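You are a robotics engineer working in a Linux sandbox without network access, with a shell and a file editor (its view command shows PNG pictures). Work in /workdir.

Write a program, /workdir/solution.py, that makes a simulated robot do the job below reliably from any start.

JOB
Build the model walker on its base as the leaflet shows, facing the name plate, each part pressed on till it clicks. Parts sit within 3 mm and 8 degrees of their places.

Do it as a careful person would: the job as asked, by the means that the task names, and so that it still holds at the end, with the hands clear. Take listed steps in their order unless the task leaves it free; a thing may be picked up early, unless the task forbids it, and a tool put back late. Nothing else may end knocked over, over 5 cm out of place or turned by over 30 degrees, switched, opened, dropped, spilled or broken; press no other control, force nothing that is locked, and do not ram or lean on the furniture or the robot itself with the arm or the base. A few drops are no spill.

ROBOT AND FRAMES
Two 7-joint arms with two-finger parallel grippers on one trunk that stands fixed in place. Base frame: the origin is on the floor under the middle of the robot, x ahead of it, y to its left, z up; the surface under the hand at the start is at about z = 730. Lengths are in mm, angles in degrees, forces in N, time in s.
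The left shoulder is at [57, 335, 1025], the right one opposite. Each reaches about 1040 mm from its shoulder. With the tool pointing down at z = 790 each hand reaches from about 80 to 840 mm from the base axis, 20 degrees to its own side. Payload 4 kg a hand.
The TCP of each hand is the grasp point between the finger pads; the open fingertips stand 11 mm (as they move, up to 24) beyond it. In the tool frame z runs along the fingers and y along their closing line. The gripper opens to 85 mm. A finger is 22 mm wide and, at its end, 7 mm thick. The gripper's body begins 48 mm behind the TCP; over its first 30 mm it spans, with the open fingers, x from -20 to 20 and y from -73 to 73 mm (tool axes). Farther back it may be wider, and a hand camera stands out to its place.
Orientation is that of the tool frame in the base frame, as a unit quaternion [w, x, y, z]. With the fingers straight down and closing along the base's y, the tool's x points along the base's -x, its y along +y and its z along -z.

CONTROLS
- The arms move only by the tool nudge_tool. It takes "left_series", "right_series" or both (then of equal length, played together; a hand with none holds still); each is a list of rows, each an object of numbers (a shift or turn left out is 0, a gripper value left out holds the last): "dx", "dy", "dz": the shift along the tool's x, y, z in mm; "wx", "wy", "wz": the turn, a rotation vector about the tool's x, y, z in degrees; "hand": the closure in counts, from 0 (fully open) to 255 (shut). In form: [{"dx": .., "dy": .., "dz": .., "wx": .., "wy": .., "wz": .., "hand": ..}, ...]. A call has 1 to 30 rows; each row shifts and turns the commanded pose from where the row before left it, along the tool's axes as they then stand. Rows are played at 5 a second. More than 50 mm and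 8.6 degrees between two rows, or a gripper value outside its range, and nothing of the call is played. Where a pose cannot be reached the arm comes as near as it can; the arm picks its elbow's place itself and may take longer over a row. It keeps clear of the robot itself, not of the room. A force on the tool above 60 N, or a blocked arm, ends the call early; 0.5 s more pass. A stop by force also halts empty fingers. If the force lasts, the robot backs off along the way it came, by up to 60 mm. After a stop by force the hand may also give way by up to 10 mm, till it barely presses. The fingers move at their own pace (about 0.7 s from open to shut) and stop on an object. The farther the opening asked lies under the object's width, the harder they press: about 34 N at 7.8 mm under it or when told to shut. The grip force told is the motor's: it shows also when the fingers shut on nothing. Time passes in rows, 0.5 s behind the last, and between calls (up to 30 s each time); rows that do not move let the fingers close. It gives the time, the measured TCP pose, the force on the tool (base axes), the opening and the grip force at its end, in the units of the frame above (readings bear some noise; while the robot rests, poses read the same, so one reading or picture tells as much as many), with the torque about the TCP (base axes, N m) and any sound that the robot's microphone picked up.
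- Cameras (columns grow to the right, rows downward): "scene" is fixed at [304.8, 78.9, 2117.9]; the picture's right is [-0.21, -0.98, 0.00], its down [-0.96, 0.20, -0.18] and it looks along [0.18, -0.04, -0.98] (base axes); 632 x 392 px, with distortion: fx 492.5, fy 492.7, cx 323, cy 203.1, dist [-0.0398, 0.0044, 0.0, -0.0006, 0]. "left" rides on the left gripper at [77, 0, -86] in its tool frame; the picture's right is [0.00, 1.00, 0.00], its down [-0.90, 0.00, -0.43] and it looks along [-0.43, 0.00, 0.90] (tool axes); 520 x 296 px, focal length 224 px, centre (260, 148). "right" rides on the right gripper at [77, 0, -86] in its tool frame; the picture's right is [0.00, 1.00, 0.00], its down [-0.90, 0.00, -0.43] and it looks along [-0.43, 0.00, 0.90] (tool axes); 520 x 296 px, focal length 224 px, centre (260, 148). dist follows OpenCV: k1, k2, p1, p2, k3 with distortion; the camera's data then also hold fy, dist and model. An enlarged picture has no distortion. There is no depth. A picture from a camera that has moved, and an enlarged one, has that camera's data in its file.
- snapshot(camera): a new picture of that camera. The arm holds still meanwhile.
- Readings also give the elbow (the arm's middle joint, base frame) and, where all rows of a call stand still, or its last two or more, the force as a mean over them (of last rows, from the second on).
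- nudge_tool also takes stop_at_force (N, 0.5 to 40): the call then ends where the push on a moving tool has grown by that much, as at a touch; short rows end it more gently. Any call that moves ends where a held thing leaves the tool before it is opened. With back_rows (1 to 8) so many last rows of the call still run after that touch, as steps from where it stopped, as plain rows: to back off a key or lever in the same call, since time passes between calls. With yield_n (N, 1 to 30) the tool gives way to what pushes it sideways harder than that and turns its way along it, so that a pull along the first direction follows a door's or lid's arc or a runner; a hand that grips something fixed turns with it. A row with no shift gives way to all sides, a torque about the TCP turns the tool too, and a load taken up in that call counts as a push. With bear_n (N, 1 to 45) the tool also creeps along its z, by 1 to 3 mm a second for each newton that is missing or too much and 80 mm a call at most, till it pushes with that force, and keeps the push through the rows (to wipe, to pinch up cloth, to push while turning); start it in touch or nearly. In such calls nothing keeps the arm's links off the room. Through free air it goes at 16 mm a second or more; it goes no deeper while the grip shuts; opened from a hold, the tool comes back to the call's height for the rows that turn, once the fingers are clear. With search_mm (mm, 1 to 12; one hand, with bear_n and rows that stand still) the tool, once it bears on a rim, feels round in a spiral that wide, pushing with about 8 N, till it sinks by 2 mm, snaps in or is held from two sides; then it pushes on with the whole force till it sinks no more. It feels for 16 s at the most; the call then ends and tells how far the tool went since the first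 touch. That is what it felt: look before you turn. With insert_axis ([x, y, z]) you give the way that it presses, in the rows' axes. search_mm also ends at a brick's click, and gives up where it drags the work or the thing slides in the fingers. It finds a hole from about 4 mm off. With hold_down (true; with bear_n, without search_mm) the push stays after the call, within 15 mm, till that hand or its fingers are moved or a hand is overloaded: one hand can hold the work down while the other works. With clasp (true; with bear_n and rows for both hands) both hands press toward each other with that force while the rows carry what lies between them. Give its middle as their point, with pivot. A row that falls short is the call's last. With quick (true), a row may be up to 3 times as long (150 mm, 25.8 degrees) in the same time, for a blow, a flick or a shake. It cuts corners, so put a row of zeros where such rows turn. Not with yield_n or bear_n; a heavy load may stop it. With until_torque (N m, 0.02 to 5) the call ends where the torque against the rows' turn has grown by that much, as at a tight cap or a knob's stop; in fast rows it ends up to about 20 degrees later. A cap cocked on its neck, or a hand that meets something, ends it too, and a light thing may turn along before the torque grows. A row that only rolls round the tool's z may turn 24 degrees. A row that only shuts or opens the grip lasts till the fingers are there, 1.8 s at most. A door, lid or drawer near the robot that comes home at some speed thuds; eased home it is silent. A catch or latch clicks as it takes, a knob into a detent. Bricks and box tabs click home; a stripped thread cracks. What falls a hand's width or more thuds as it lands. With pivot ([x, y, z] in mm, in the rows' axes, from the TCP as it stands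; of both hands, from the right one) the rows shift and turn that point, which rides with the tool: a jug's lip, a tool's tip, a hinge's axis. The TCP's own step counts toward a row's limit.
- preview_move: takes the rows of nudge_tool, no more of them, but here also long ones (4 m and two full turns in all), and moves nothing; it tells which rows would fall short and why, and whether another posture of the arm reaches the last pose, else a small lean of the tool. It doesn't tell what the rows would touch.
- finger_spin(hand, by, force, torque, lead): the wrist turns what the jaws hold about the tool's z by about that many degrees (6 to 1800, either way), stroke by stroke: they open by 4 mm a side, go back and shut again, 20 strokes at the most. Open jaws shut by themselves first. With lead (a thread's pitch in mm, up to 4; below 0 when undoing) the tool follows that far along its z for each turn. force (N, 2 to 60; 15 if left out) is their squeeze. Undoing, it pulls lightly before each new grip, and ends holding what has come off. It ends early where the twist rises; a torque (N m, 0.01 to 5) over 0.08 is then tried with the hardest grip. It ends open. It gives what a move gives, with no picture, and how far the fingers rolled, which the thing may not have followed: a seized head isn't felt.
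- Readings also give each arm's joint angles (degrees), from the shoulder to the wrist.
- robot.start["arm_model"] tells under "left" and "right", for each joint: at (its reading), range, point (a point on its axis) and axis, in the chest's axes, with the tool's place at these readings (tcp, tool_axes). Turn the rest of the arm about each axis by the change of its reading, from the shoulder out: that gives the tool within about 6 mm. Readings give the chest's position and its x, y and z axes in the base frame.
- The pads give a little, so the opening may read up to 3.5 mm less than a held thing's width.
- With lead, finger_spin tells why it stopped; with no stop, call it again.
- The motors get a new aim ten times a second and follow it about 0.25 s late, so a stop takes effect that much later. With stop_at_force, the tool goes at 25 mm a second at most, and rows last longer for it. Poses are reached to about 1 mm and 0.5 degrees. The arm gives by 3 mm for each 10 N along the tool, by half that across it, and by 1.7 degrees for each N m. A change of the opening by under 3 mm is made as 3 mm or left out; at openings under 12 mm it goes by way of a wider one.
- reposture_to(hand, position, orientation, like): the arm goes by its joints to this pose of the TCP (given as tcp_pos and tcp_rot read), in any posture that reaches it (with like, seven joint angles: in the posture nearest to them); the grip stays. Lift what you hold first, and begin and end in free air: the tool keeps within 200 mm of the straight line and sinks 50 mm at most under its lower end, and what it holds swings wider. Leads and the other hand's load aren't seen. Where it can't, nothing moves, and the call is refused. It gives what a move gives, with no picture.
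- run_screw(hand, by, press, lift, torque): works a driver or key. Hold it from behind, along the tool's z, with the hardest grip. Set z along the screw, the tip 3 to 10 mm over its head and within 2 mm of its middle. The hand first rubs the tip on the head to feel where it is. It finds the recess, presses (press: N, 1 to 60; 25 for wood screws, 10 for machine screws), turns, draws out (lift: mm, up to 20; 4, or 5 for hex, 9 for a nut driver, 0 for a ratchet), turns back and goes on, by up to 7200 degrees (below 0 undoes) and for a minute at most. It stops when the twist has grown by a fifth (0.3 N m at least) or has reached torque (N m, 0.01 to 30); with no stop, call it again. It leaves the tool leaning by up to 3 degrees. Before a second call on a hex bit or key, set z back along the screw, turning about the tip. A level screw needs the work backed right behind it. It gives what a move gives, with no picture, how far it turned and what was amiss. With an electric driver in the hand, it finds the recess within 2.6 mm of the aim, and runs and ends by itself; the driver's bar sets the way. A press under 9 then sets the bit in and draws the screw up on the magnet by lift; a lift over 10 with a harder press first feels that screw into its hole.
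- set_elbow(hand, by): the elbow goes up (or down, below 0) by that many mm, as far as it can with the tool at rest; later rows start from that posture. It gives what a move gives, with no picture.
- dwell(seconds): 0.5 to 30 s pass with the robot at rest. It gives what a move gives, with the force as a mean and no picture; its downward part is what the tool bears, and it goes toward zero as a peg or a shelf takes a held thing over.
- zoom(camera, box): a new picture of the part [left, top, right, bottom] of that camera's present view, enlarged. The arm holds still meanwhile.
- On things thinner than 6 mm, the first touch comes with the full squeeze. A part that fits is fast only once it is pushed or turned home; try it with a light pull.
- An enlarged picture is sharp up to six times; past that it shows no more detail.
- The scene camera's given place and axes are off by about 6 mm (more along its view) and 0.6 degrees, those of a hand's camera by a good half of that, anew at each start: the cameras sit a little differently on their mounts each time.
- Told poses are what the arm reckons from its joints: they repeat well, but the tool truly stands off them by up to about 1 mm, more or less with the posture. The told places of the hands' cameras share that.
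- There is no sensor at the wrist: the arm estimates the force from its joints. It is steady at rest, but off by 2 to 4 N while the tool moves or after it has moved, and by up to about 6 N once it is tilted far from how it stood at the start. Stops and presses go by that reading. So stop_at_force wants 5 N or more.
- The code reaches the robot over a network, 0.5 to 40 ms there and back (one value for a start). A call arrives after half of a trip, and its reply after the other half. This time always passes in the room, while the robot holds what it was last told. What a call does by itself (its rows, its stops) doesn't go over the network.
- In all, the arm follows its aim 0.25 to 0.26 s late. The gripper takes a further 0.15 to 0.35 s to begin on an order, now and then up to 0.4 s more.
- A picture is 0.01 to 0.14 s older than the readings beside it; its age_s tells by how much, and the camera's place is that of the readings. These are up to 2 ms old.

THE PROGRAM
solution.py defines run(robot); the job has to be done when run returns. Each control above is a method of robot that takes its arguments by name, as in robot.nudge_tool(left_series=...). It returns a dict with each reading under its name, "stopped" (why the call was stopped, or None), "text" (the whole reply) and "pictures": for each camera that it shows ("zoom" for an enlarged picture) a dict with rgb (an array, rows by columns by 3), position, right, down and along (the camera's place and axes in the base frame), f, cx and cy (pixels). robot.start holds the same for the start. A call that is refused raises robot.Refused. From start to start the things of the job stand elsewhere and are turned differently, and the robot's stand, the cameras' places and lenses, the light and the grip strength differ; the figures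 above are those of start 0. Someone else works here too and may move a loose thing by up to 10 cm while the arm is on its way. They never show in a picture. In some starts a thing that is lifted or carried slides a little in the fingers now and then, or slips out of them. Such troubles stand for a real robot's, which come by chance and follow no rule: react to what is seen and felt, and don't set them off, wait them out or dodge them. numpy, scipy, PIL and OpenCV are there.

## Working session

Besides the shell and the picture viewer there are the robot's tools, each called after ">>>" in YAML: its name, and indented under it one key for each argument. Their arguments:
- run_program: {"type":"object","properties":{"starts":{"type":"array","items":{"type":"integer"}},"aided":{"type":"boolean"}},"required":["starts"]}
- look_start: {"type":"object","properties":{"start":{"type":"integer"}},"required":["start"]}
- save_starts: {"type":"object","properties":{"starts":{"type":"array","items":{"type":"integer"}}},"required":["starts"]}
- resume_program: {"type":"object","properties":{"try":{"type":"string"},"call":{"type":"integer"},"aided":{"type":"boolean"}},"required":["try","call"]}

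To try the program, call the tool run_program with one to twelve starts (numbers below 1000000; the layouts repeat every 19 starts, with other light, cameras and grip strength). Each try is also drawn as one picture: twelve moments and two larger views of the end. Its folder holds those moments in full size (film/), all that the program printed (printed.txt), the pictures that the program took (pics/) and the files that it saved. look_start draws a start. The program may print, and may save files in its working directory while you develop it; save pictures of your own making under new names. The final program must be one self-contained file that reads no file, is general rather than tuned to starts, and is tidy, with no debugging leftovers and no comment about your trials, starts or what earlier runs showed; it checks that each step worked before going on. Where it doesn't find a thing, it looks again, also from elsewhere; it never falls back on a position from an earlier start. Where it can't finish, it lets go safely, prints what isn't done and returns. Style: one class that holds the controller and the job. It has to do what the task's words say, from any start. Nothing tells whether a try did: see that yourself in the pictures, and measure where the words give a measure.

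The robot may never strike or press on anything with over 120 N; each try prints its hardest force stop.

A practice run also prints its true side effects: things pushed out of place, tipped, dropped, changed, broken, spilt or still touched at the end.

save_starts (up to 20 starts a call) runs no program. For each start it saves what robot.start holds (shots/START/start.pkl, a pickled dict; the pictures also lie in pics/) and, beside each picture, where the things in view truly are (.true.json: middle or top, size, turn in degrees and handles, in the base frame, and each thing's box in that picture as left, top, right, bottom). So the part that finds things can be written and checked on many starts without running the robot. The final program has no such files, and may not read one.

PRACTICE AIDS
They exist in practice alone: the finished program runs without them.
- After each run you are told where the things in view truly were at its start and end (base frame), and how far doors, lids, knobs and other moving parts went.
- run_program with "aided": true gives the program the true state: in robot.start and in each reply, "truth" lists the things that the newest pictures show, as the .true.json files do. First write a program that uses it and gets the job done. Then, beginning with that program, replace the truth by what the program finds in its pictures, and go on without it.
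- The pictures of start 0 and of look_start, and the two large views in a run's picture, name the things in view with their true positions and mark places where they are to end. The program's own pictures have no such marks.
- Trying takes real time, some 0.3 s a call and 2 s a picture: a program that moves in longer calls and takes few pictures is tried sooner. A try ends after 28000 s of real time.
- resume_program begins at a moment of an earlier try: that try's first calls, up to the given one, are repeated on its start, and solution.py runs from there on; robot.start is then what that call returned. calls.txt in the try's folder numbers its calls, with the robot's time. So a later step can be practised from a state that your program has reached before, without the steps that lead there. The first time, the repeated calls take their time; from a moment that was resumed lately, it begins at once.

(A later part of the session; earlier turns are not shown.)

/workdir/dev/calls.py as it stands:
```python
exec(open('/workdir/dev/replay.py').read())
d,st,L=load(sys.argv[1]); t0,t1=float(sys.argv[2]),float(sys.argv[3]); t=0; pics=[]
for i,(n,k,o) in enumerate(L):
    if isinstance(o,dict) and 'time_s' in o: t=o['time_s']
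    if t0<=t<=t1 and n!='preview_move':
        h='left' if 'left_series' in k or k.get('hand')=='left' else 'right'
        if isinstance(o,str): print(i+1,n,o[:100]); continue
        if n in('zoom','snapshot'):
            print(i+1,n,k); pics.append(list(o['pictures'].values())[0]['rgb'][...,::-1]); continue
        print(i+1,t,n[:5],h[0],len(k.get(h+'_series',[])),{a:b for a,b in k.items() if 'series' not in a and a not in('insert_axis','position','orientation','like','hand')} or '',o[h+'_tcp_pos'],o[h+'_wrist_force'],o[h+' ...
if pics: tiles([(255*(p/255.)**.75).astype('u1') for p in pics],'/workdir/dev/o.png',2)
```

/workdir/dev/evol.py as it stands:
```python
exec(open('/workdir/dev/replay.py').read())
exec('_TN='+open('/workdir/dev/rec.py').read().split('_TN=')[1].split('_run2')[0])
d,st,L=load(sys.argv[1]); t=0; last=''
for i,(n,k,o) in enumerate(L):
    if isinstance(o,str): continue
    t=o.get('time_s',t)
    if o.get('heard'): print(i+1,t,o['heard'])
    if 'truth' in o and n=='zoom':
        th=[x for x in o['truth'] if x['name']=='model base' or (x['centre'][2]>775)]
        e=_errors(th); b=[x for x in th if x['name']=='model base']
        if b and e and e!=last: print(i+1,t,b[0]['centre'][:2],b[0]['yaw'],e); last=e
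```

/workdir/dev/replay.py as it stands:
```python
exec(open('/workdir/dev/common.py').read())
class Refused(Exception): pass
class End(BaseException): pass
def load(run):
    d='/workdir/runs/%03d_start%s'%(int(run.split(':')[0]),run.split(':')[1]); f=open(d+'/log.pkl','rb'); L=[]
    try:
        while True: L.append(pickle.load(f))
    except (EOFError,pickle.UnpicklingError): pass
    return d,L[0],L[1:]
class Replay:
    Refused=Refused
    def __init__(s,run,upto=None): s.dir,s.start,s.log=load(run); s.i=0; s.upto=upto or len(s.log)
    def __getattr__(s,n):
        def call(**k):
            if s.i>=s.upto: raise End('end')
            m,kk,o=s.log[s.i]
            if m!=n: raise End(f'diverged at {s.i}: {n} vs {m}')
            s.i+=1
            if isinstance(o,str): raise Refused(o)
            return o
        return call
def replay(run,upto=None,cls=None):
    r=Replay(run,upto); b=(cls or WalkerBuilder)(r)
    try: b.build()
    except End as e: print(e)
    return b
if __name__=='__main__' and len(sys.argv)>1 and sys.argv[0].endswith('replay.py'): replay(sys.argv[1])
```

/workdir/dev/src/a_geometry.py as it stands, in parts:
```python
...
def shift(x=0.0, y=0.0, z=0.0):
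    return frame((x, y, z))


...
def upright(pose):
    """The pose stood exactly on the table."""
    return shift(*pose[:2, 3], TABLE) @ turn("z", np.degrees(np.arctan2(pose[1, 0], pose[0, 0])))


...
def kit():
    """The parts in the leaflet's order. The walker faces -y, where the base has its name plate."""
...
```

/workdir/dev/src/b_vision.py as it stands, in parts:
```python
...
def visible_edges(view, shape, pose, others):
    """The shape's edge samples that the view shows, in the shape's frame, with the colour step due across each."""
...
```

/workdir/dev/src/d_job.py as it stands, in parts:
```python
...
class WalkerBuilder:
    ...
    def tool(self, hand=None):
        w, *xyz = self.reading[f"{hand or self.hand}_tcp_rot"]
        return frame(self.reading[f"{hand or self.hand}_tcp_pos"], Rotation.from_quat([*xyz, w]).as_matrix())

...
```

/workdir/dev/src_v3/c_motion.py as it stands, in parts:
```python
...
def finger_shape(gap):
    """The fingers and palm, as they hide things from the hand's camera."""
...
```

>>> run_program:
  starts: [16,17,18,38,108,106,99,102]
  aided: true

```text
start 16: the program ran to its end; ended at 540 s after 486 calls; force stops 0; side effects: none; picture: runs/020_start16/film.png
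truly, at the start (base frame, mm): model base middle [599.0, -15.0, 741.0], turned -170.0 degrees; bent model leg middle [472.0, -76.0, 740.0], turned 48.0 degrees; straight model leg middle [613.0, 211.0, 740.0], turned -89.0 degrees; model hip block middle [606.0, -217.0, 742.0], turned 68.0 degrees; model torso middle [453.0, -189.0, 755.0], turned -87.0 degrees; claw arm middle [759.0, 51.0, 745.0], turned -30.0 degrees; lamp arm middle [751.0, -100.0, 742.0], turned 150.0 degrees; model head middle [403.0, 43.0, 740.0], turned -121.0 degrees; blue plug middle [546.0, 265.0, 736.0], turned -90.0 degrees; blue patch lead middle [454.0, 286.0, 733.0]; blue plug middle [546.0, 307.0, 736.0], turned -90.0 degrees; yellow plug middle [546.0, 357.0, 736.0], turned -90.0 degrees; yellow patch lead middle [454.0, 378.0, 733.0]; yellow plug middle [546.0, 399.0, 736.0], turned -90.0 degrees; black piano key middle [477.0, -346.0, 744.0], turned -93.0 degrees; white plug middle [546.0, 449.0, 736.0], turned -90.0 degrees
truly, at the end (base frame, mm): model base middle [599.0, -14.0, 741.0], turned -169.0 degrees; bent model leg middle [617.0, 3.0, 784.0], turned -169.0 degrees; straight model leg middle [580.0, -27.0, 784.0], turned -171.0 degrees; model hip block middle [598.0, -12.0, 827.0], turned -170.0 degrees; model torso middle [599.0, -16.0, 856.0], turned -173.0 degrees; claw arm middle [638.0, 7.0, 843.0], turned -171.0 degrees; lamp arm middle [555.0, -7.0, 843.0], turned -170.0 degrees; model head middle [598.0, -12.0, 883.0], turned -169.0 degrees; d piano key middle [459.0, -450.0, 738.0], turned -89.0 degrees; high c piano key middle [459.0, -502.0, 738.0], turned -87.0 degrees; white patch lead middle [455.0, 471.0, 733.0]; a piano key middle [459.0, -398.0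, 738.0], turned -92.0 degrees; f piano key middle [459.0, -554.0, 738.0], turned -92.0 degrees; yellow patch lead middle [454.0, 378.0, 733.0]; white plug middle [546.0, 491.0, 736.0], turned -90.0 degrees; white plug middle [546.0, 449.0, 736.0], turned -90.0 degrees
 127.7 s  trouble: the bent leg slipped out of the fingers
 128.8 s  looking for the bent leg
 540.3 s  the walker is built
 bent 0.1,-0.3,0.4/0/0 stra 0.1,-1.1,0.4/-2/1 hip 0.6,-0.4,0.5/-1/0 tors 0.4,-0.3,0.5/-4/0 claw -0.3,1.5,0.2/-2/1 lamp -0.2,-3.2,0.2/-1/1 head 0.6,-1.2,0.5/0/1

start 17: the program ran to its end; ended at 499 s after 422 calls; force stops 0; side effects: none; picture: runs/020_start17/film.png
truly, at the start (base frame, mm): model base middle [662.0, -65.0, 741.0], turned -82.0 degrees; bent model leg middle [663.0, 162.0, 740.0], turned -5.0 degrees; straight model leg middle [651.0, 69.0, 740.0], turned 112.0 degrees; model hip block middle [795.0, 1.0, 742.0], turned 39.0 degrees; model torso middle [677.0, -214.0, 755.0], turned -81.0 degrees; claw arm middle [485.0, -21.0, 745.0], turned 90.0 degrees; lamp arm middle [477.0, 168.0, 742.0], turned -23.0 degrees; model head middle [763.0, 93.0, 740.0], turned 54.0 degrees; blue patch lead middle [504.0, 286.0, 733.0]; blue plug middle [596.0, 265.0, 736.0], turned -90.0 degrees; blue plug middle [596.0, 307.0, 736.0], turned -90.0 degrees; yellow patch lead middle [504.0, 378.0, 733.0]; yellow plug middle [596.0, 357.0, 736.0], turned -90.0 degrees; yellow plug middle [596.0, 399.0, 736.0], turned -90.0 degrees; white plug middle [596.0, 449.0, 736.0], turned -90.0 degrees; white patch lead middle [505.0, 471.0, 733.0]
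truly, at the end (base frame, mm): model base middle [661.0, -64.0, 741.0], turned -81.0 degrees; bent model leg middle [645.0, -45.0, 784.0], turned -82.0 degrees; straight model leg middle [674.0, -83.0, 783.0], turned -82.0 degrees; model hip block middle [660.0, -64.0, 827.0], turned -81.0 degrees; model torso middle [664.0, -64.0, 856.0], turned -82.0 degrees; claw arm middle [641.0, -24.0, 843.0], turned -83.0 degrees; lamp arm middle [656.0, -107.0, 843.0], turned -82.0 degrees; model head middle [661.0, -64.0, 883.0], turned -81.0 degrees; d piano key middle [509.0, -450.0, 738.0], turned -89.0 degrees; high c piano key middle [509.0, -502.0, 738.0], turned -87.0 degrees; white patch lead middle [505.0, 471.0, 733.0]; a piano key middle [509.0, -398.0, 738.0], turned -92.0 degrees; f piano key middle [509.0, -554.0, 738.0], turned -92.0 degrees; yellow patch lead middle [504.0, 378.0, 733.0]; black piano key middle [527.0, -346.0, 744.0], turned -93.0 degrees; low c piano key middle [509.0, -606.0, 738.0], turned -87.0 degrees
 499.4 s  the walker is built
 bent -0.3,0.1,0.4/-1/0 stra -0.2,-0.3,-0.6/-1/0 hip -0.2,0.8,0.5/0/0 tors 0.5,0.7,0.5/-1/0 claw -0.6,1.2,0.2/-2/1 lamp -0.3,0.4,0.2/-1/0 head -0.0,1.0,0.5/0/0

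start 18: the program ran to its end; ended at 698 s after 585 calls; force stops 0; side effects: none; picture: runs/020_start18/film.png
truly, at the start (base frame, mm): model base middle [684.0, 6.0, 741.0], turned 17.0 degrees; bent model leg middle [638.0, -190.0, 740.0], turned -92.0 degrees; straight model leg middle [552.0, -72.0, 740.0], turned 125.0 degrees; model hip block middle [536.0, -246.0, 742.0], turned -132.0 degrees; model torso middle [726.0, -225.0, 755.0], turned 125.0 degrees; claw arm middle [816.0, -101.0, 745.0], turned 6.0 degrees; lamp arm middle [478.0, 70.0, 742.0], turned -74.0 degrees; model head middle [573.0, 99.0, 740.0], turned 110.0 degrees; black piano key middle [528.0, -346.0, 744.0], turned -93.0 degrees; blue patch lead middle [504.0, 286.0, 733.0]; blue plug middle [596.0, 265.0, 736.0], turned -90.0 degrees; a piano key middle [509.0, -398.0, 738.0], turned -92.0 degrees; blue plug middle [596.0, 307.0, 736.0], turned -90.0 degrees; black piano key middle [688.0, -331.0, 744.0], turned -93.0 degrees; yellow plug middle [596.0, 357.0, 736.0], turned -90.0 degrees; yellow patch lead middle [504.0, 378.0, 733.0]
truly, at the end (base frame, mm): model base middle [684.0, 6.0, 741.0], turned 17.0 degrees; bent model leg middle [667.0, -12.0, 784.0], turned 17.0 degrees; straight model leg middle [701.0, 22.0, 784.0], turned 17.0 degrees; model hip block middle [684.0, 5.0, 827.0], turned 17.0 degrees; model torso middle [683.0, 9.0, 856.0], turned 14.0 degrees; claw arm middle [648.0, -18.0, 843.0], turned 18.0 degrees; lamp arm middle [727.0, 5.0, 843.0], turned 13.0 degrees; model head middle [684.0, 6.0, 883.0], turned 17.0 degrees; d piano key middle [509.0, -450.0, 738.0], turned -89.0 degrees; high c piano key middle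 [509.0, -502.0, 738.0], turned -87.0 degrees; white patch lead middle [504.0, 471.0, 733.0]; a piano key middle [509.0, -398.0, 738.0], turned -92.0 degrees; f piano key middle [509.0, -554.0, 738.0], turned -92.0 degrees; yellow patch lead middle [504.0, 378.0, 733.0]; black piano key middle [528.0, -346.0, 744.0], turned -93.0 degrees; low c piano key middle [509.0, -606.0, 738.0], turned -87.0 degrees
 218.7 s  trouble: the hip slipped out of the fingers
 219.6 s  looking for the hip
 249.0 s  trouble: the hip slipped out of the fingers
 250.1 s  looking for the hip
 276.9 s  trouble: the hip slipped out of the fingers
 278.0 s  looking for the hip
 328.5 s  looking for the hip
 562.3 s  trouble: the lamp arm slipped out of the fingers
 563.4 s  looking for the lamp arm
 698.1 s  the walker is built
 bent -0.5,0.7,0.4/0/0 stra -0.1,0.1,0.4/0/0 hip -0.3,0.8,0.5/0/0 tors -0.1,0.9,0.5/-3/0 claw 0.6,2.2,0.2/1/0 lamp -1.2,-1.4,0.2/-4/1 head 0.0,1.0,0.5/0/0

start 38: the program ran to its end; ended at 397 s after 356 calls; force stops 0; side effects: none; picture: runs/020_start38/film.png
truly, at the start (base frame, mm): model base middle [583.0, 145.0, 741.0], turned 100.0 degrees; bent model leg middle [713.0, 110.0, 740.0], turned -125.0 degrees; straight model leg middle [730.0, -121.0, 740.0], turned -177.0 degrees; model hip block middle [814.0, -10.0, 742.0], turned -47.0 degrees; model torso middle [592.0, 3.0, 755.0], turned -148.0 degrees; claw arm middle [560.0, -95.0, 745.0], turned 132.0 degrees; lamp arm middle [438.0, 152.0, 742.0], turned 147.0 degrees; model head middle [681.0, -15.0, 740.0], turned 159.0 degrees; black piano key middle [527.0, -296.0, 744.0], turned -93.0 degrees; a piano key middle [509.0, -348.0, 738.0], turned -92.0 degrees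; blue patch lead middle [504.0, 336.0, 733.0]; black piano key middle [687.0, -281.0, 744.0], turned -93.0 degrees; blue plug middle [596.0, 315.0, 736.0], turned -90.0 degrees; black piano key middle [677.0, -323.0, 744.0], turned -86.0 degrees; d piano key middle [509.0, -400.0, 738.0], turned -89.0 degrees; blue plug middle [596.0, 357.0, 736.0], turned -90.0 degrees
truly, at the end (base frame, mm): model base middle [583.0, 145.0, 741.0], turned 100.0 degrees; bent model leg middle [599.0, 126.0, 784.0], turned 99.0 degrees; straight model leg middle [569.0, 164.0, 784.0], turned 100.0 degrees; model hip block middle [584.0, 145.0, 827.0], turned 100.0 degrees; model torso middle [580.0, 145.0, 856.0], turned 100.0 degrees; claw arm middle [604.0, 106.0, 843.0], turned 100.0 degrees; lamp arm middle [587.0, 189.0, 843.0], turned 99.0 degrees; model head middle [583.0, 145.0, 883.0], turned 100.0 degrees; f piano key middle [509.0, -504.0, 738.0], turned -92.0 degrees; high c piano key middle [509.0, -452.0, 738.0], turned -87.0 degrees; d piano key middle [509.0, -400.0, 738.0], turned -89.0 degrees; yellow patch lead middle [504.0, 428.0, 733.0]; white patch lead middle [505.0, 521.0, 733.0]; low c piano key middle [509.0, -556.0, 738.0], turned -87.0 degrees; a piano key middle [509.0, -348.0, 738.0], turned -92.0 degrees; blue patch lead middle [504.0, 336.0, 733.0]
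 397.1 s  the walker is built
 bent -0.5,0.5,0.4/-1/0 stra 0.1,0.3,0.4/0/0 hip -0.2,0.8,0.5/0/0 tors 0.5,0.7,0.5/0/0 claw -0.0,0.7,0.2/0/1 lamp 0.6,0.5,0.2/-1/1 head -0.0,1.0,0.5/0/0

start 108: the program ran to its end; ended at 453 s after 395 calls; force stops 0; side effects: none; picture: runs/020_start108/film.png
truly, at the start (base frame, mm): model base middle [576.0, 201.0, 741.0], turned 100.0 degrees; bent model leg middle [570.0, -91.0, 740.0], turned 139.0 degrees; straight model leg middle [766.0, 161.0, 740.0], turned 52.0 degrees; model hip block middle [833.0, 45.0, 742.0], turned 125.0 degrees; model torso middle [772.0, -182.0, 755.0], turned 152.0 degrees; claw arm middle [418.0, 176.0, 745.0], turned -158.0 degrees; lamp arm middle [610.0, 29.0, 742.0], turned -14.0 degrees; model head middle [531.0, 27.0, 740.0], turned -42.0 degrees; blue patch lead middle [504.0, 336.0, 733.0]; blue plug middle [596.0, 315.0, 736.0], turned -90.0 degrees; yellow patch lead middle [504.0, 428.0, 733.0]; blue plug middle [596.0, 357.0, 736.0], turned -90.0 degrees; black piano key middle [527.0, -296.0, 744.0], turned -93.0 degrees; yellow plug middle [596.0, 407.0, 736.0], turned -90.0 degrees; yellow plug middle [596.0, 449.0, 736.0], turned -90.0 degrees; a piano key middle [509.0, -348.0, 738.0], turned -92.0 degrees
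truly, at the end (base frame, mm): model base middle [575.0, 201.0, 741.0], turned 99.0 degrees; bent model leg middle [591.0, 183.0, 784.0], turned 99.0 degrees; straight model leg middle [562.0, 221.0, 783.0], turned 99.0 degrees; model hip block middle [576.0, 202.0, 827.0], turned 99.0 degrees; model torso middle [572.0, 201.0, 855.0], turned 97.0 degrees; claw arm middle [594.0, 162.0, 843.0], turned 98.0 degrees; lamp arm middle [581.0, 245.0, 843.0], turned 98.0 degrees; model head middle [576.0, 202.0, 882.0], turned 99.0 degrees; f piano key middle [509.0, -504.0, 738.0], turned -92.0 degrees; high c piano key middle [509.0, -452.0, 738.0], turned -87.0 degrees; d piano key middle [509.0, -400.0, 738.0], turned -89.0 degrees; yellow patch lead middle [504.0, 428.0, 733.0]; white patch lead middle [505.0, 521.0, 733.0]; low c piano key middle [509.0, -556.0, 738.0], turned -87.0 degrees; a piano key middle [509.0, -348.0, 738.0], turned -92.0 degrees; blue patch lead middle [504.0, 336.0, 733.0]
 453.2 s  the walker is built
 bent 0.7,-0.0,0.4/0/0 stra 0.8,-0.5,-0.6/0/0 hip 0.8,0.7,0.5/0/0 tors 0.5,0.7,-0.5/-2/0 claw 0.5,2.0,0.2/-1/1 lamp 0.5,-0.7,0.2/-1/1 head 0.8,-0.1,-0.5/0/0

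start 106: the program ran to its end; ended at 1333 s after 906 calls; force stops 0; side effects: none; picture: runs/020_start106/film.png
truly, at the start (base frame, mm): model base middle [716.0, 32.0, 741.0], turned -79.0 degrees; bent model leg middle [719.0, -121.0, 740.0], turned -170.0 degrees; straight model leg middle [458.0, 127.0, 740.0], turned 55.0 degrees; model hip block middle [536.0, 5.0, 742.0], turned -145.0 degrees; model torso middle [536.0, -111.0, 755.0], turned 82.0 degrees; claw arm middle [652.0, -308.0, 745.0], turned -120.0 degrees; lamp arm middle [554.0, 125.0, 742.0], turned -165.0 degrees; model head middle [672.0, -230.0, 740.0], turned -5.0 degrees; yellow plug middle [596.0, 307.0, 736.0], turned -90.0 degrees; blue plug middle [596.0, 257.0, 736.0], turned -90.0 degrees; yellow plug middle [596.0, 349.0, 736.0], turned -90.0 degrees; yellow patch lead middle [504.0, 328.0, 733.0]; blue plug middle [596.0, 215.0, 736.0], turned -90.0 degrees; blue patch lead middle [504.0, 236.0, 733.0]; white plug middle [596.0, 399.0, 736.0], turned -90.0 degrees; white patch lead middle [504.0, 421.0, 733.0]
truly, at the end (base frame, mm): model base middle [717.0, 32.0, 741.0], turned -77.0 degrees; bent model leg middle [676.0, 165.0, 754.0], turned -75.0 degrees; straight model leg middle [730.0, 18.0, 785.0], turned -78.0 degrees; model hip block middle [667.0, 210.0, 785.0], turned -179.0 degrees; model torso middle [660.0, 239.0, 784.0], turned 110.0 degrees; claw arm middle [650.0, 219.0, 745.0], turned 113.0 degrees; lamp arm middle [548.0, -5.0, 759.0], turned 90.0 degrees; model head middle [672.0, -230.0, 740.0], turned -5.0 degrees; a piano key middle [509.0, -448.0, 738.0], turned -92.0 degrees; d piano key middle [509.0, -500.0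, 738.0], turned -89.0 degrees; white patch lead middle [504.0, 421.0, 733.0]; black piano key middle [528.0, -396.0, 744.0], turned -93.0 degrees; high c piano key middle [509.0, -552.0, 738.0], turned -87.0 degrees; f piano key middle [509.0, -604.0, 738.0], turned -92.0 degrees; yellow patch lead middle [504.0, 328.0, 733.0]; white plug middle [596.0, 441.0, 736.0], turned -90.0 degrees
 463.1 s  heard 'pop'
 472.3 s  looking for the walker
 478.0 s  trouble: the hand fell short of its pose
 508.1 s  trouble: the lamp arm slipped out of the fingers
 509.2 s  looking for the lamp arm
 579.4 s  looking for the walker
 619.6 s  trouble: the walker was not where it had stood
 648.5 s  looking for the walker
 686.0 s  trouble: the walker was not where it had stood
 726.9 s  looking for the walker
 762.6 s  trouble: the walker is nowhere to be seen
 801.4 s  looking for the walker
 839.2 s  trouble: the walker was not where it had stood
 878.1 s  looking for the walker
 913.1 s  trouble: the walker was not where it had stood
 963.6 s  looking for the walker
1000.5 s  trouble: the walker was not where it had stood
1034.2 s  looking for the walker
1071.2 s  trouble: the walker was not where it had stood
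1106.0 s  looking for the walker
1141.1 s  trouble: the walker is nowhere to be seen
1180.7 s  looking for the walker
1219.0 s  trouble: the walker was not where it had stood
1268.6 s  looking for the walker
1313.0 s  trouble: the walker is nowhere to be seen
1333.3 s  not done: lamp arm, head
 bent -117.8,2.9,-29.6/2/74 stra -4.4,-0.7,1.4/-1/6 hip -184.7,-6.9,-41.5/-102/91 tors -214.5,-11.2,-71.5/-173/93 claw -155.3,-8.6,-97.8/-170/98 lamp -44.0,-160.9,-83.8/167/0 head 245.2,-101.8,-142.5/72/0

start 99: the program ran to its end; ended at 394 s after 364 calls; force stops 0; side effects: none; picture: runs/020_start99/film.png
truly, at the start (base frame, mm): model base middle [446.0, -52.0, 741.0], turned 76.0 degrees; bent model leg middle [488.0, 139.0, 740.0], turned -23.0 degrees; straight model leg middle [695.0, 150.0, 740.0], turned -139.0 degrees; model hip block middle [588.0, -121.0, 742.0], turned 106.0 degrees; model torso middle [664.0, -35.0, 755.0], turned 103.0 degrees; claw arm middle [710.0, 58.0, 745.0], turned 167.0 degrees; lamp arm middle [510.0, 319.0, 742.0], turned -172.0 degrees; model head middle [609.0, 121.0, 740.0], turned 142.0 degrees; black piano key middle [478.0, -196.0, 744.0], turned -93.0 degrees; blue patch lead middle [454.0, 436.0, 733.0]; blue plug middle [546.0, 415.0, 736.0], turned -90.0 degrees; a piano key middle [459.0, -248.0, 738.0], turned -92.0 degrees; blue plug middle [546.0, 457.0, 736.0], turned -90.0 degrees; d piano key middle [459.0, -300.0, 738.0], turned -89.0 degrees; black piano key middle [638.0, -181.0, 744.0], turned -93.0 degrees; yellow plug middle [546.0, 507.0, 736.0], turned -90.0 degrees
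truly, at the end (base frame, mm): model base middle [446.0, -51.0, 741.0], turned 77.0 degrees; bent model leg middle [453.0, -75.0, 784.0], turned 76.0 degrees; straight model leg middle [441.0, -29.0, 784.0], turned 75.0 degrees; model hip block middle [447.0, -52.0, 827.0], turned 76.0 degrees; model torso middle [443.0, -51.0, 856.0], turned 77.0 degrees; claw arm middle [449.0, -96.0, 843.0], turned 77.0 degrees; lamp arm middle [467.0, -14.0, 843.0], turned 76.0 degrees; model head middle [446.0, -52.0, 883.0], turned 76.0 degrees; low c piano key middle [459.0, -456.0, 738.0], turned -87.0 degrees; blue patch lead middle [454.0, 436.0, 733.0]; f piano key middle [459.0, -404.0, 738.0], turned -92.0 degrees; yellow patch lead middle [454.0, 528.0, 733.0]; high c piano key middle [459.0, -352.0, 738.0], turned -87.0 degrees; blue plug middle [546.0, 457.0, 736.0], turned -90.0 degrees; yellow plug middle [546.0, 507.0, 736.0], turned -90.0 degrees; blue plug middle [546.0, 415.0, 736.0], turned -90.0 degrees
 393.5 s  the walker is built
 bent -0.8,0.7,0.4/-1/0 stra -0.7,-0.4,0.4/-2/0 hip -0.7,0.6,0.5/-1/0 tors -0.7,0.7,0.5/0/0 claw -1.1,1.6,0.2/0/1 lamp -1.2,-0.0,0.2/-1/0 head -1.0,0.8,0.5/-1/0

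start 102: the program ran to its end; ended at 686 s after 504 calls; force stops 0; side effects: none; picture: runs/020_start102/film.png
truly, at the start (base frame, mm): model base middle [578.0, 2.0, 741.0], turned -77.0 degrees; bent model leg middle [567.0, -161.0, 740.0], turned 6.0 degrees; straight model leg middle [715.0, 136.0, 740.0], turned -65.0 degrees; model hip block middle [623.0, 221.0, 742.0], turned -156.0 degrees; model torso middle [702.0, -141.0, 755.0], turned -60.0 degrees; claw arm middle [432.0, -1.0, 745.0], turned 61.0 degrees; lamp arm middle [432.0, 153.0, 742.0], turned 63.0 degrees; model head middle [431.0, -84.0, 740.0], turned 75.0 degrees; blue patch lead middle [454.0, 286.0, 733.0]; blue plug middle [546.0, 265.0, 736.0], turned -90.0 degrees; blue plug middle [546.0, 307.0, 736.0], turned -90.0 degrees; yellow plug middle [546.0, 357.0, 736.0], turned -90.0 degrees; yellow patch lead middle [454.0, 378.0, 733.0]; yellow plug middle [546.0, 399.0, 736.0], turned -90.0 degrees; white plug middle [546.0, 449.0, 736.0], turned -90.0 degrees; white patch lead middle [454.0, 471.0, 733.0]
truly, at the end (base frame, mm): model base middle [577.0, 2.0, 741.0], turned -77.0 degrees; bent model leg middle [560.0, 19.0, 784.0], turned -77.0 degrees; straight model leg middle [592.0, -16.0, 784.0], turned -77.0 degrees; model hip block middle [575.0, 1.0, 827.0], turned -77.0 degrees; model torso middle [579.0, 2.0, 856.0], turned -77.0 degrees; claw arm middle [554.0, 39.0, 843.0], turned -76.0 degrees; lamp arm middle [574.0, -42.0, 843.0], turned -78.0 degrees; model head middle [576.0, 1.0, 883.0], turned -77.0 degrees; d piano key middle [459.0, -450.0, 738.0], turned -89.0 degrees; high c piano key middle [459.0, -502.0, 738.0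], turned -87.0 degrees; white patch lead middle [454.0, 471.0, 733.0]; a piano key middle [459.0, -398.0, 738.0], turned -92.0 degrees; f piano key middle [459.0, -554.0, 738.0], turned -92.0 degrees; yellow patch lead middle [454.0, 378.0, 733.0]; white plug middle [546.0, 491.0, 736.0], turned -90.0 degrees; white plug middle [546.0, 449.0, 736.0], turned -90.0 degrees
 296.9 s  trouble: the torso slipped out of the fingers
 298.1 s  looking for the torso
 341.7 s  trouble: the torso slipped out of the fingers
 342.9 s  looking for the torso
 386.4 s  trouble: the hand finds no way to its pose
 442.6 s  trouble: the hand finds no way to its pose
 445.6 s  trouble: the hand finds no way to its pose
 686.4 s  the walker is built
 bent 0.6,0.2,0.4/0/0 stra -0.1,0.4,0.4/0/0 hip 0.5,-0.4,0.5/0/1 tors 0.4,-0.3,0.5/0/1 claw 0.8,0.6,0.2/1/1 lamp 0.2,-0.7,0.2/-1/1 head 0.7,-0.2,0.5/0/0
```

```bash
cd /workdir/dev; export OMP_NUM_THREADS=1; awk '$1>370 && $1<480' ../runs/020_start106/say.txt | grep -v "sight\|gap" | cut -c1-190; python3 evol.py 20:106 | awk '$2>380 && $2<490' | cut -c1-200; python3 calls.py 20:106 447 475
```

```text
 397.9 s    held 1.38 1.39 fast changed [ 0.   0.3  0.  -0.  -0.   0. ]
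 397.9 s    walker 1.16 changed [ 0.2 -1.4  0.  -0.  -0.  -0.4]
 397.9 s    play [ 1.4  0.3 -0.1]
 400.4 s    held 1.35 1.36 fast changed [-0.  0.  0.  0.  0. -0.]
 400.4 s    walker 1.14 changed [ 0.2  0.1  0.  -0.   0.   0.5]
 400.4 s    play [ 1.8  0.4 -0.2]
 410.5 s    push 7.3/2 6.4/3 5.6/5 5.1/7 4.1/8 3.7/9 3.0/11 -0.6/8 click
 411.4 s    aside [0. 0.] air [0.4 0.4 8.3] landed [ 0.4  0.4 -0.3]
 411.4 s    base 0.72 changed [ 0.1  0.2 -0.   0.   0.  -0.1]
 411.4 s    square [ 1.8  1.  -0.1] 0.5 force [-0.2, 0.1, 1.2]
 412.3 s    square [0.2 0.1 0.4] 0.3 force [0.6, 0.3, 0.6]
 414.7 s  the claw arm has clicked home
 414.7 s    check 1.33 base 0.68 bent 0.0,-0.2:0.88 stra 0.2,0.3:0.00 hip 0.2,0.3:0.00 tors 0.4,-0.2:0.73 claw -0.1,-0.2:0.68
 414.7 s  lamp arm: left 12>60 w22, left 30>30 w22
 430.0 s    held 1.29 1.32 fast changed [ 0.2  0.6  0.2  0.   0.  -0. ]
 435.8 s  lamp arm: left 30>30 w22
 453.6 s    held 1.38 1.40 fast changed [-0.5  0.5 -0.3 -0.  -0.   0. ]
 453.6 s    walker 1.11 changed [-0.1 -4.6  0.   0.   0.   8. ]
 453.6 s    play [0. 0. 0.]
 457.5 s    held 1.37 1.40 fast changed [-0. -0. -0. -0. -0.  0.]
 457.5 s    walker 0.98 changed [ -1.8   5.4  -0.    0.    0.  170.3]
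 457.5 s    play [ 0.  -0.2 -0.1]
 463.1 s  heard 'pop'
 470.8 s    push 6.4/0 4.5/-0 2.6/0 0.9/-0 -0.7/-0 -2.9/-0 -4.4/-0 -7.0/0 jam
 472.3 s    aside [0. 0.] air [ 0.4 -9.5  8.3] landed [ -3.2 -16.5  -6. ]
 472.3 s    held 1.03 1.31 LOOSE changed [-1.2  0.3  0.9  0.   2.9  0.4]
 472.3 s    walker 0.65 changed [-19.4  -1.2   0.   -0.   -0.  179.7]
 472.3 s  looking for the walker
 478.0 s  trouble: the hand fell short of its pose
341 397.9 [716.0, 31.0] -79.0  bent 0.1,-0.3,0.4/-1/1 stra -0.7,0.1,0.4/-1/0 hip -0.2,0.8,0.5/0/1 tors -0.2,1.9,0.5/0/1 claw -11.6,0.6,25.2/1/0
345 400.4 [716.0, 31.0] -79.0  bent 0.1,-0.3,0.4/-1/1 stra -0.7,0.1,0.4/-1/0 hip -0.2,0.8,0.5/0/1 tors -0.4,0.9,0.5/0/1 claw -0.5,0.5,11.2/0/0
356 410.5 snap
358 411.4 [716.0, 31.0] -79.0  bent 0.1,-0.3,0.4/-1/1 stra 0.3,-0.1,0.4/-1/0 hip -0.2,0.8,0.5/-1/1 tors -0.4,0.9,0.5/-1/2 claw -0.3,1.5,0.2/1/0
362 414.7 [716.0, 31.0] -79.0  bent 0.1,-0.3,0.4/-1/0 stra 0.3,-0.1,0.4/-1/0 hip 0.6,-0.4,0.5/-1/0 tors 0.4,-0.3,0.5/-1/1 claw 0.3,-0.7,0.2/1/1
375 430.0 [716.0, 31.0] -79.0  bent 0.1,-0.3,0.4/-1/0 stra 0.3,-0.1,0.4/-1/0 hip 0.6,-0.4,0.5/-1/0 tors 0.4,-0.3,0.5/-1/1 claw 0.3,-0.7,0.2/1/1 lamp -51.3,-166.4,-64.8/-71/1
385 445.8 [716.0, 31.0] -79.0  bent 0.1,-0.3,0.4/-1/0 stra 0.3,-0.1,0.4/-1/0 hip 0.6,-0.4,0.5/-1/0 tors 0.4,-0.3,0.5/-1/1 claw 0.3,-0.7,0.2/1/1
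393 453.6 [716.0, 31.0] -79.0  bent 0.1,-0.3,0.4/-1/0 stra 0.3,-0.1,0.4/-1/0 hip 0.6,-0.4,0.5/-1/0 tors 0.4,-0.3,0.5/-1/1 claw 0.3,-0.7,0.2/1/1 lamp 11.8,0.6,23.2/0/0
397 457.5 [716.0, 31.0] -79.0  bent 0.1,-0.3,0.4/-1/0 stra 0.3,-0.1,0.4/-1/0 hip -0.4,-0.2,0.5/-1/0 tors -0.6,-0.1,0.5/-1/1 claw -0.5,0.5,0.2/1/1 lamp 0.8,1.7,11.2/8/0
398 463.1 pop
410 472.3 [717.0, 32.0] -77.0  stra -4.4,-0.7,1.4/-1/6 hip -184.7,-6.9,-41.5/-102/91 tors -214.5,-11.2,-71.5/-173/93 lamp -51.8,18.5,-7.8/112/3
389 449.1 nudge l 5 {'stop_at_force': 9} [556.7, 2.8, 800.2] [-1.7, -0.2, 1.3] [0.08, -0.42, 0.0] 38.4  
390 450.2 nudge l 1  [556.9, 2.7, 801.3] [-2.1, -0.5, 1.5] [0.2, -0.43, 0.03] 22.0  
392 453.6 nudge l 13  [724.1, -11.6, 908.6] [0.0, -0.6, 0.8] [0.25, 0.07, 0.06] 22.0  
393 zoom {'camera': 'left', 'box': [108, 115, 425, 296]}
395 456.3 nudge l 2 {'stop_at_force': 9} [725.1, -10.4, 900.1] [-0.7, -0.5, 0.4] [0.17, -0.07, 0.03] 22.0  
396 457.5 nudge l 3  [721.3, 0.7, 896.2] [-0.6, -0.4, -1.0] [0.01, -0.21, 0.06] 22.0  
397 zoom {'camera': 'left', 'box': [111, 122, 417, 296]}
398 463.1 nudge l 22  [711.4, 52.1, 894.6] [-1.5, 0.4, 0.3] [0.11, -0.38, 0.11] 22.0 pop 
399 464.0 nudge l 1  [710.2, 55.0, 892.0] [-1.3, 0.1, -0.1] [0.08, -0.44, -0.01] 22.0  
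400 464.8 nudge l 1  [710.3, 54.9, 892.2] [-1.3, 0.3, -0.1] [0.06, -0.45, -0.02] 22.0  
401 465.5 nudge l 1  [710.2, 54.7, 890.3] [-1.5, 0.2, 0.0] [0.09, -0.38, -0.05] 22.0  
402 466.2 nudge l 1  [710.6, 54.6, 888.4] [-1.5, 0.1, -0.4] [0.02, -0.36, 0.02] 22.0  
403 467.0 nudge l 1  [710.5, 54.7, 886.5] [-1.4, 0.1, 0.0] [0.25, -0.37, 0.2] 22.0  
404 467.8 nudge l 1  [710.3, 54.7, 884.8] [-1.5, 0.6, -0.4] [0.13, -0.36, 0.13] 22.0  
405 468.6 nudge l 1  [710.7, 54.9, 883.2] [-1.6, 1.1, -0.6] [0.01, -0.35, 0.03] 22.0  
406 469.3 nudge l 1  [710.6, 54.9, 881.0] [-1.9, 0.3, -0.2] [0.06, -0.47, -0.05] 22.0  
407 470.1 nudge l 1  [710.4, 54.9, 879.5] [-1.2, 0.0, -0.3] [0.05, -0.31, 0.02] 22.0  
408 470.8 nudge l 1  [710.3, 55.1, 876.9] [-0.7, 0.3, -0.1] [0.17, -0.2, 0.04] 22.0  
409 472.3 nudge l 4  [706.4, 47.7, 877.9] [-0.6, 1.0, -0.7] [0.1, -0.31, 0.02] 22.0  
410 zoom {'camera': 'left', 'box': [175, 148, 404, 279]}
```

View /workdir/dev/o.png

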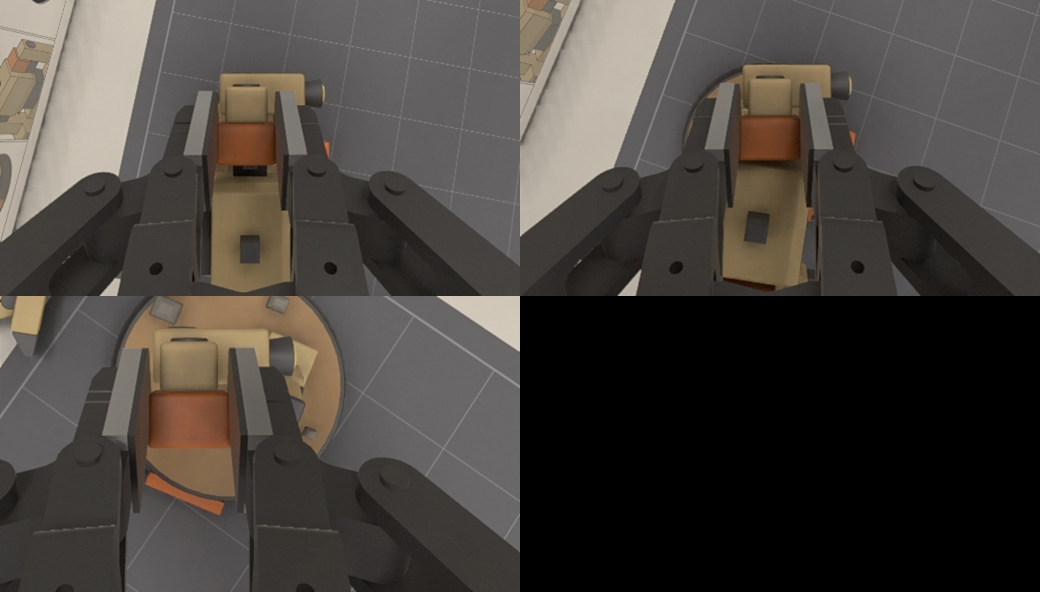

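```bash
cd /workdir/dev; export OMP_NUM_THREADS=1; for s in 16 18 108; do python3 evol.py 20:$s | grep "claw\|snap" | tail -14 | sed 's/bent.*hip/hip/' | cut -c1-170; grep "check\|ERR" ../runs/020_start$s/say.txt | tail -4 | cut -c1-200; done
```

```text
335 401.5 [598.0, -14.0] -169.0  hip -0.4,-0.2,0.5/-1/0 tors -0.6,-0.1,0.5/1/0 claw -0.5,0.5,12.2/1/0
347 410.8 snap
349 411.7 [598.0, -14.0] -169.0  hip 0.8,0.6,0.5/0/0 tors -1.6,0.1,1.5/0/6 claw -1.6,-0.3,-0.8/1/0
356 417.3 [598.0, -14.0] -169.0  hip 0.8,0.6,0.5/0/0 tors -0.4,0.9,1.5/-1/4 claw -0.3,1.5,0.2/0/1
389 458.6 [598.0, -14.0] -169.0  hip 0.8,0.6,0.5/0/0 tors -0.4,0.9,1.5/-1/4 claw -0.3,1.5,0.2/0/1 lamp 12.4,-1.5,24.2/0/0
393 460.9 [598.0, -14.0] -169.0  hip -1.4,0.0,0.5/0/1 tors -2.8,-0.7,1.5/-2/3 claw -1.4,0.7,0.2/0/3 lamp -3.5,0.5,12.2/0/0
403 469.8 snap
405 470.5 [599.0, -14.0] -169.0  hip -5.5,-0.2,0.5/-1/0 tors -4.7,-0.3,1.5/-5/1 claw -6.0,3.6,2.2/-3/1 lamp -6.2,-3.0,1.2/-2/1
412 476.0 [599.0, -14.0] -169.0  hip -3.3,0.4,0.5/0/1 tors -2.4,1.3,1.5/-3/1 claw -3.0,3.0,2.2/-2/1 lamp -2.7,-0.6,1.2/0/1
426 493.5 [599.0, -14.0] -169.0  hip -3.3,0.4,0.5/0/1 tors -2.4,1.3,1.5/-3/1 claw -3.0,3.0,2.2/-2/1 lamp -2.7,-0.6,1.2/0/1 head -1.8,2.4,21.5/-1/1
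430 497.1 [599.0, -14.0] -169.0  hip -0.4,-0.2,0.5/0/1 tors -0.8,-1.1,0.5/-3/1 claw -0.3,1.5,1.2/-2/1 lamp -1.2,-3.0,0.2/-1/2 head -1.8,2.4,9.5/-2/0
474 530.2 snap
476 531.1 [599.0, -14.0] -169.0  hip -1.6,-1.0,0.5/-2/1 tors -1.8,-0.9,0.5/-5/1 claw -2.0,2.8,0.2/-3/1 lamp -2.3,-3.8,1.2/-2/0 head -1.4,-0.8,0.5/-3/1
482 535.5 [599.0, -14.0] -169.0  hip 0.6,-0.4,0.5/-1/0 tors 0.4,-0.3,0.5/-4/0 claw -0.3,1.5,0.2/-2/1 lamp -0.2,-3.2,0.2/-1/1 head 0.6,-1.2,0.5/0/1
 417.3 s    check 1.25 base 0.80 bent -0.0,0.3:0.66 stra -0.1,-0.6:0.76 hip 2.5,1.3:0.63 tors 0.8,0.5:0.81 claw -0.7,1.8:0.69
 476.0 s    check 1.05 base 0.70 bent -0.8,-0.3:0.73 stra 0.1,0.1:0.57 hip -4.0,0.8:0.00 tors -4.0,0.8:0.80 claw -4.1,2.1:0.59 lamp -3.3,-0.6:0.65
 535.5 s    check 1.21 base 0.79 bent 0.2,-0.4:0.71 stra -0.5,-0.7:0.21 hip -0.1,-1.2:0.49 tors -0.1,-1.3:0.53 claw -0.4,1.7:0.80 lamp 0.1,-3.3:0.71 head 0.0,-1.4:0.68
ERR bent 0.1,-0.3,0.4/0/0 stra 0.1,-1.1,0.4/-2/1 hip 0.6,-0.4,0.5/-1/0 tors 0.4,-0.3,0.5/-4/0 claw -0.3,1.5,0.2/-2/1 lamp -0.2,-3.2,0.2/-1/1 head 0.6,-1.2,0.5/0/1
420 523.0 [684.0, 6.0] 18.0  hip -0.3,0.8,0.5/-1/0 tors -1.0,1.2,0.5/-3/1 claw -0.9,2.3,0.2/0/0
456 571.4 [684.0, 6.0] 18.0  hip -0.3,0.8,0.5/-1/0 tors -0.0,0.9,0.5/-3/1 claw -0.9,2.3,0.2/0/0
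472 597.9 [684.0, 6.0] 18.0  hip -0.3,0.8,0.5/-1/0 tors -0.0,0.9,0.5/-3/1 claw -0.9,2.3,0.2/0/0 lamp -191.2,38.5,-65.8/42/5
483 611.2 [684.0, 6.0] 18.0  hip -0.3,0.8,0.5/-1/0 tors -0.0,0.9,0.5/-3/1 claw -0.9,2.3,0.2/0/0
491 619.0 [684.0, 6.0] 18.0  hip -0.3,0.8,0.5/-1/0 tors -0.0,0.9,0.5/-3/1 claw -0.9,2.3,0.2/0/0 lamp 11.2,1.1,24.2/-1/4
495 621.5 [684.0, 6.0] 18.0  hip -0.3,0.8,0.5/-1/0 tors -0.0,0.9,0.5/-3/1 claw -0.9,2.3,0.2/0/0 lamp -2.4,-1.8,12.2/-3/0
508 631.6 snap
510 632.7 [683.0, 6.0] 18.0  hip 0.6,0.5,0.5/-2/0 tors 1.9,0.3,0.5/-5/3 claw 1.3,2.6,3.2/-2/3 lamp 0.2,-3.7,-0.8/-6/0
517 638.5 [683.0, 6.0] 17.0  hip 0.7,0.6,0.5/-1/0 tors 1.8,0.3,0.5/-4/2 claw 0.6,2.2,2.2/-1/2 lamp 0.4,-3.0,-0.8/-6/1
530 653.2 [683.0, 6.0] 17.0  hip 0.7,0.6,0.5/-1/0 tors 1.8,0.3,0.5/-4/2 claw 0.6,2.2,2.2/-1/2 lamp 0.4,-3.0,-0.8/-6/1 head -2.2,0.6,23.5/-5/0
534 655.5 [683.0, 6.0] 17.0  hip 0.7,0.6,0.5/0/0 tors 1.8,0.3,0.5/-4/2 claw 0.6,2.2,2.2/-1/2 lamp 0.4,-3.0,-0.8/-5/1 head -0.6,-0.9,10.5/-4/0
572 685.0 snap
574 686.7 [684.0, 6.0] 17.0  hip -0.3,0.8,0.5/0/0 tors -0.1,0.9,0.5/-4/0 claw 0.6,2.2,0.2/0/1 lamp -1.5,-2.4,0.2/-5/1 head -0.3,0.0,0.5/-4/0
581 692.7 [684.0, 6.0] 17.0  hip -0.3,0.8,0.5/0/0 tors -0.1,0.9,0.5/-3/0 claw 0.6,2.2,0.2/1/0 lamp -1.2,-1.4,0.2/-4/1 head 0.0,1.0,0.5/0/0
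 523.0 s    check 1.31 base 0.66 bent -0.2,-0.1:0.90 stra -0.2,-0.2:0.00 hip -0.2,-0.2:0.00 tors -0.8,-0.0:0.80 claw -1.0,1.2:0.83
 638.5 s    check 1.29 base 0.62 bent -1.8,-1.9:0.17 stra -2.2,0.6:0.52 hip -0.4,0.2:0.00 tors 0.9,-0.4:0.68 claw 0.4,-1.4:0.78 lamp 1.1,0.0:0.80
 692.7 s    check 1.24 base 0.65 bent 0.1,-0.3:0.70 stra 1.4,-0.8:0.18 hip 0.1,0.3:0.00 tors 0.0,0.0:0.70 claw -0.1,1.8:0.76 lamp 0.2,-2.9:0.70 head 0.0,-0.0:0.78
ERR bent -0.5,0.7,0.4/0/0 stra -0.1,0.1,0.4/0/0 hip -0.3,0.8,0.5/0/0 tors -0.1,0.9,0.5/-3/0 claw 0.6,2.2,0.2/1/0 lamp -1.2,-1.4,0.2/-4/1 head 0.0,1.0,0.5/0/0
297 359.6 [575.0, 201.0] 99.0  hip 0.8,0.7,0.5/0/0 tors 0.5,0.7,0.5/-1/0 claw -1.4,2.3,9.2/0/0
308 368.1 snap
310 369.0 [575.0, 202.0] 99.0  hip -0.3,-0.2,0.5/-1/0 tors -1.7,0.0,0.5/-1/3 claw -1.6,1.3,-0.8/0/1
315 372.9 [575.0, 202.0] 99.0  hip -0.3,-0.2,0.5/-1/0 tors -0.7,-0.1,0.5/-1/3 claw -0.6,1.2,-0.8/0/1
330 396.8 [575.0, 202.0] 99.0  hip -0.3,-0.2,0.5/-1/0 tors -0.7,-0.1,0.5/-1/3 claw -0.6,1.2,-0.8/0/1 lamp 10.8,0.7,25.2/-1/1
334 399.4 [575.0, 202.0] 99.0  hip -0.3,-0.2,0.5/-1/0 tors -0.7,-0.1,0.5/-1/3 claw -0.6,1.2,-0.8/0/1 lamp -1.6,-1.4,12.2/-1/1
344 407.2 snap
346 407.9 [575.0, 201.0] 99.0  hip -1.3,-0.0,0.5/-1/0 tors -0.7,-0.1,0.5/-4/1 claw -1.4,2.3,2.2/-2/2 lamp -0.8,-2.5,0.2/-1/1
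353 413.7 [575.0, 201.0] 99.0  hip 0.8,0.7,0.5/-1/1 tors 1.5,0.6,0.5/-3/2 claw 0.5,2.0,2.2/-1/2 lamp 0.5,-0.7,0.2/-1/1
367 430.7 [575.0, 201.0] 99.0  hip 0.8,0.7,0.5/-1/1 tors 1.5,0.6,0.5/-3/2 claw 0.5,2.0,2.2/-1/2 lamp 0.5,-0.7,0.2/-1/1 head 2.1,1.7,24.5/-1/1
371 433.0 [575.0, 201.0] 99.0  hip 0.8,0.7,0.5/-1/1 tors 1.5,0.6,0.5/-3/1 claw 0.5,2.0,2.2/-1/2 lamp 0.5,-0.7,0.2/-1/1 head 2.3,2.7,11.5/-1/1
382 441.5 snap
384 442.4 [575.0, 201.0] 99.0  hip 0.8,0.7,0.5/-1/0 tors 0.5,0.7,-0.5/-3/0 claw 0.5,2.0,0.2/-1/1 lamp 0.3,-1.7,0.2/-1/1 head -0.0,1.0,-0.5/-1/1
391 447.9 [575.0, 201.0] 99.0  hip 0.8,0.7,0.5/0/0 tors 0.5,0.7,-0.5/-2/0 claw 0.5,2.0,0.2/-1/1 lamp 0.5,-0.7,0.2/-1/1 head 0.8,-0.1,-0.5/0/0
 372.9 s    check 1.33 base 0.71 bent 0.1,0.1:0.00 stra 0.1,0.1:0.00 hip 0.1,0.1:0.00 tors -0.5,0.1:0.84 claw -0.7,0.5:0.82
 413.7 s    check 1.28 base 0.66 bent 0.2,-0.7:0.56 stra -0.2,-0.1:0.52 hip -1.0,-0.0:0.00 tors -0.1,-0.1:0.82 claw -2.0,0.3:0.88 lamp 0.6,-1.2:0.69
 447.9 s    check 1.31 base 0.79 bent 0.3,-0.4:0.72 stra -0.0,-0.8:0.90 hip 0.3,-0.7:0.81 tors 0.4,-0.5:0.62 claw -0.2,0.8:0.80 lamp 0.9,-1.6:0.71 head 0.3,-0.6:0.75
ERR bent 0.7,-0.0,0.4/0/0 stra 0.8,-0.5,-0.6/0/0 hip 0.8,0.7,0.5/0/0 tors 0.5,0.7,-0.5/-2/0 claw 0.5,2.0,0.2/-1/1 lamp 0.5,-0.7,0.2/-1/1 head 0.8,-0.1,-0.5/0/0
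```

```bash
cd /workdir/dev; export OMP_NUM_THREADS=1; cat > an8.py <<'E'
exec(open('/workdir/dev/common.py').read())
K=kit(); D=pickle.load(open('g3.pkl','rb'))+pickle.load(open('g4.pkl','rb'))+pickle.load(open('g1.pkl','rb'))
for d in D:
    P=K[d['name']]; v=d['views'][0]; mount=inv(v['tool'])@v['pose']; W=upright(v['walker'])
    if 'leg' in d['name']: continue
    def shown(tool):
        view=Record(pose=tool@mount,f=224,middle=np.array([260,148.]),size=np.array([520,296]),hiding=[(finger_shape(v['gap']),tool)])
        return sum(visible_edges(view,K[p],W@K[p].seat,[(K[o],W@K[o].seat) for o in d['built'] if o!=p]+[(P,tool@inv(d['held']))]).worth.sum() for p in P.parents)
    t=time.time(); a=[shown(shift(x,y,15)@v['tool']) for x in (-45,0,45) for y in (-45,0,45)]; t=time.time()-t
    print(d['run'],d['name'][:5],'%3d %3d best %3d'%(shown(v['tool']),shown(d['views'][-1]['tool']),max(a)),end=' | ')
print(t)
E
python3 an8.py | fold -w 200
```

```text
18:8 hip 139 134 best 444 | 18:8 torso  31  48 best 161 | 18:8 claw   63  48 best 132 | 18:8 lamp   38  32 best 123 | 18:8 head  75  69 best 195 | 18:10 hip 164 173 best 437 | 18:10 torso   0   0 best
 136 | 18:10 claw   44  31 best 122 | 18:10 lamp   46  43 best 125 | 18:10 head  74  71 best 214 | 18:10 head 172 153 best 223 | 18:11 hip 191 136 best 432 | 18:11 torso  18  17 best 172 | 18:11 claw 
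 197 193 best 262 | 18:11 lamp   53  30 best 171 | 18:11 head  82  67 best 181 | 18:12 hip 106 111 best 425 | 18:12 torso   2   2 best 155 | 18:12 claw   39  46 best  98 | 18:12 lamp  132 115 best 281
 | 18:12 head  92  88 best 177 | 18:12 head  92  58 best 177 | 18:12 head  36  37 best 211 | 18:13 hip  77  75 best 400 | 18:13 torso  66  72 best 199 | 18:13 claw   45  31 best 151 | 18:13 lamp  177 
166 best 254 | 18:13 lamp  181 168 best 260 | 18:13 head  89  86 best 182 | 15:1 hip 286 291 best 457 | 15:1 torso   3   4 best 158 | 15:1 claw   30  25 best 144 | 15:1 lamp  134 101 best 268 | 15:1 h
ead  88  94 best 176 | 15:2 hip 336 310 best 410 | 15:2 torso  18   5 best 131 | 15:2 claw   55  52 best 164 | 15:2 lamp  179 168 best 225 | 15:2 head  53  44 best 184 | 15:3 hip 156 151 best 387 | 15
:3 torso   4   3 best 148 | 15:3 claw   45  32 best 149 | 15:3 lamp   35  30 best 136 | 15:3 lamp   35  35 best 136 | 15:3 head  90  92 best 197 | 15:3 head  90  92 best 197 | 15:4 hip 157 169 best 39
1 | 15:4 torso   5   4 best 157 | 15:4 claw   64  58 best 184 | 15:4 lamp  177 161 best 242 | 15:4 head  92  83 best 185 | 0.12189722061157227
```

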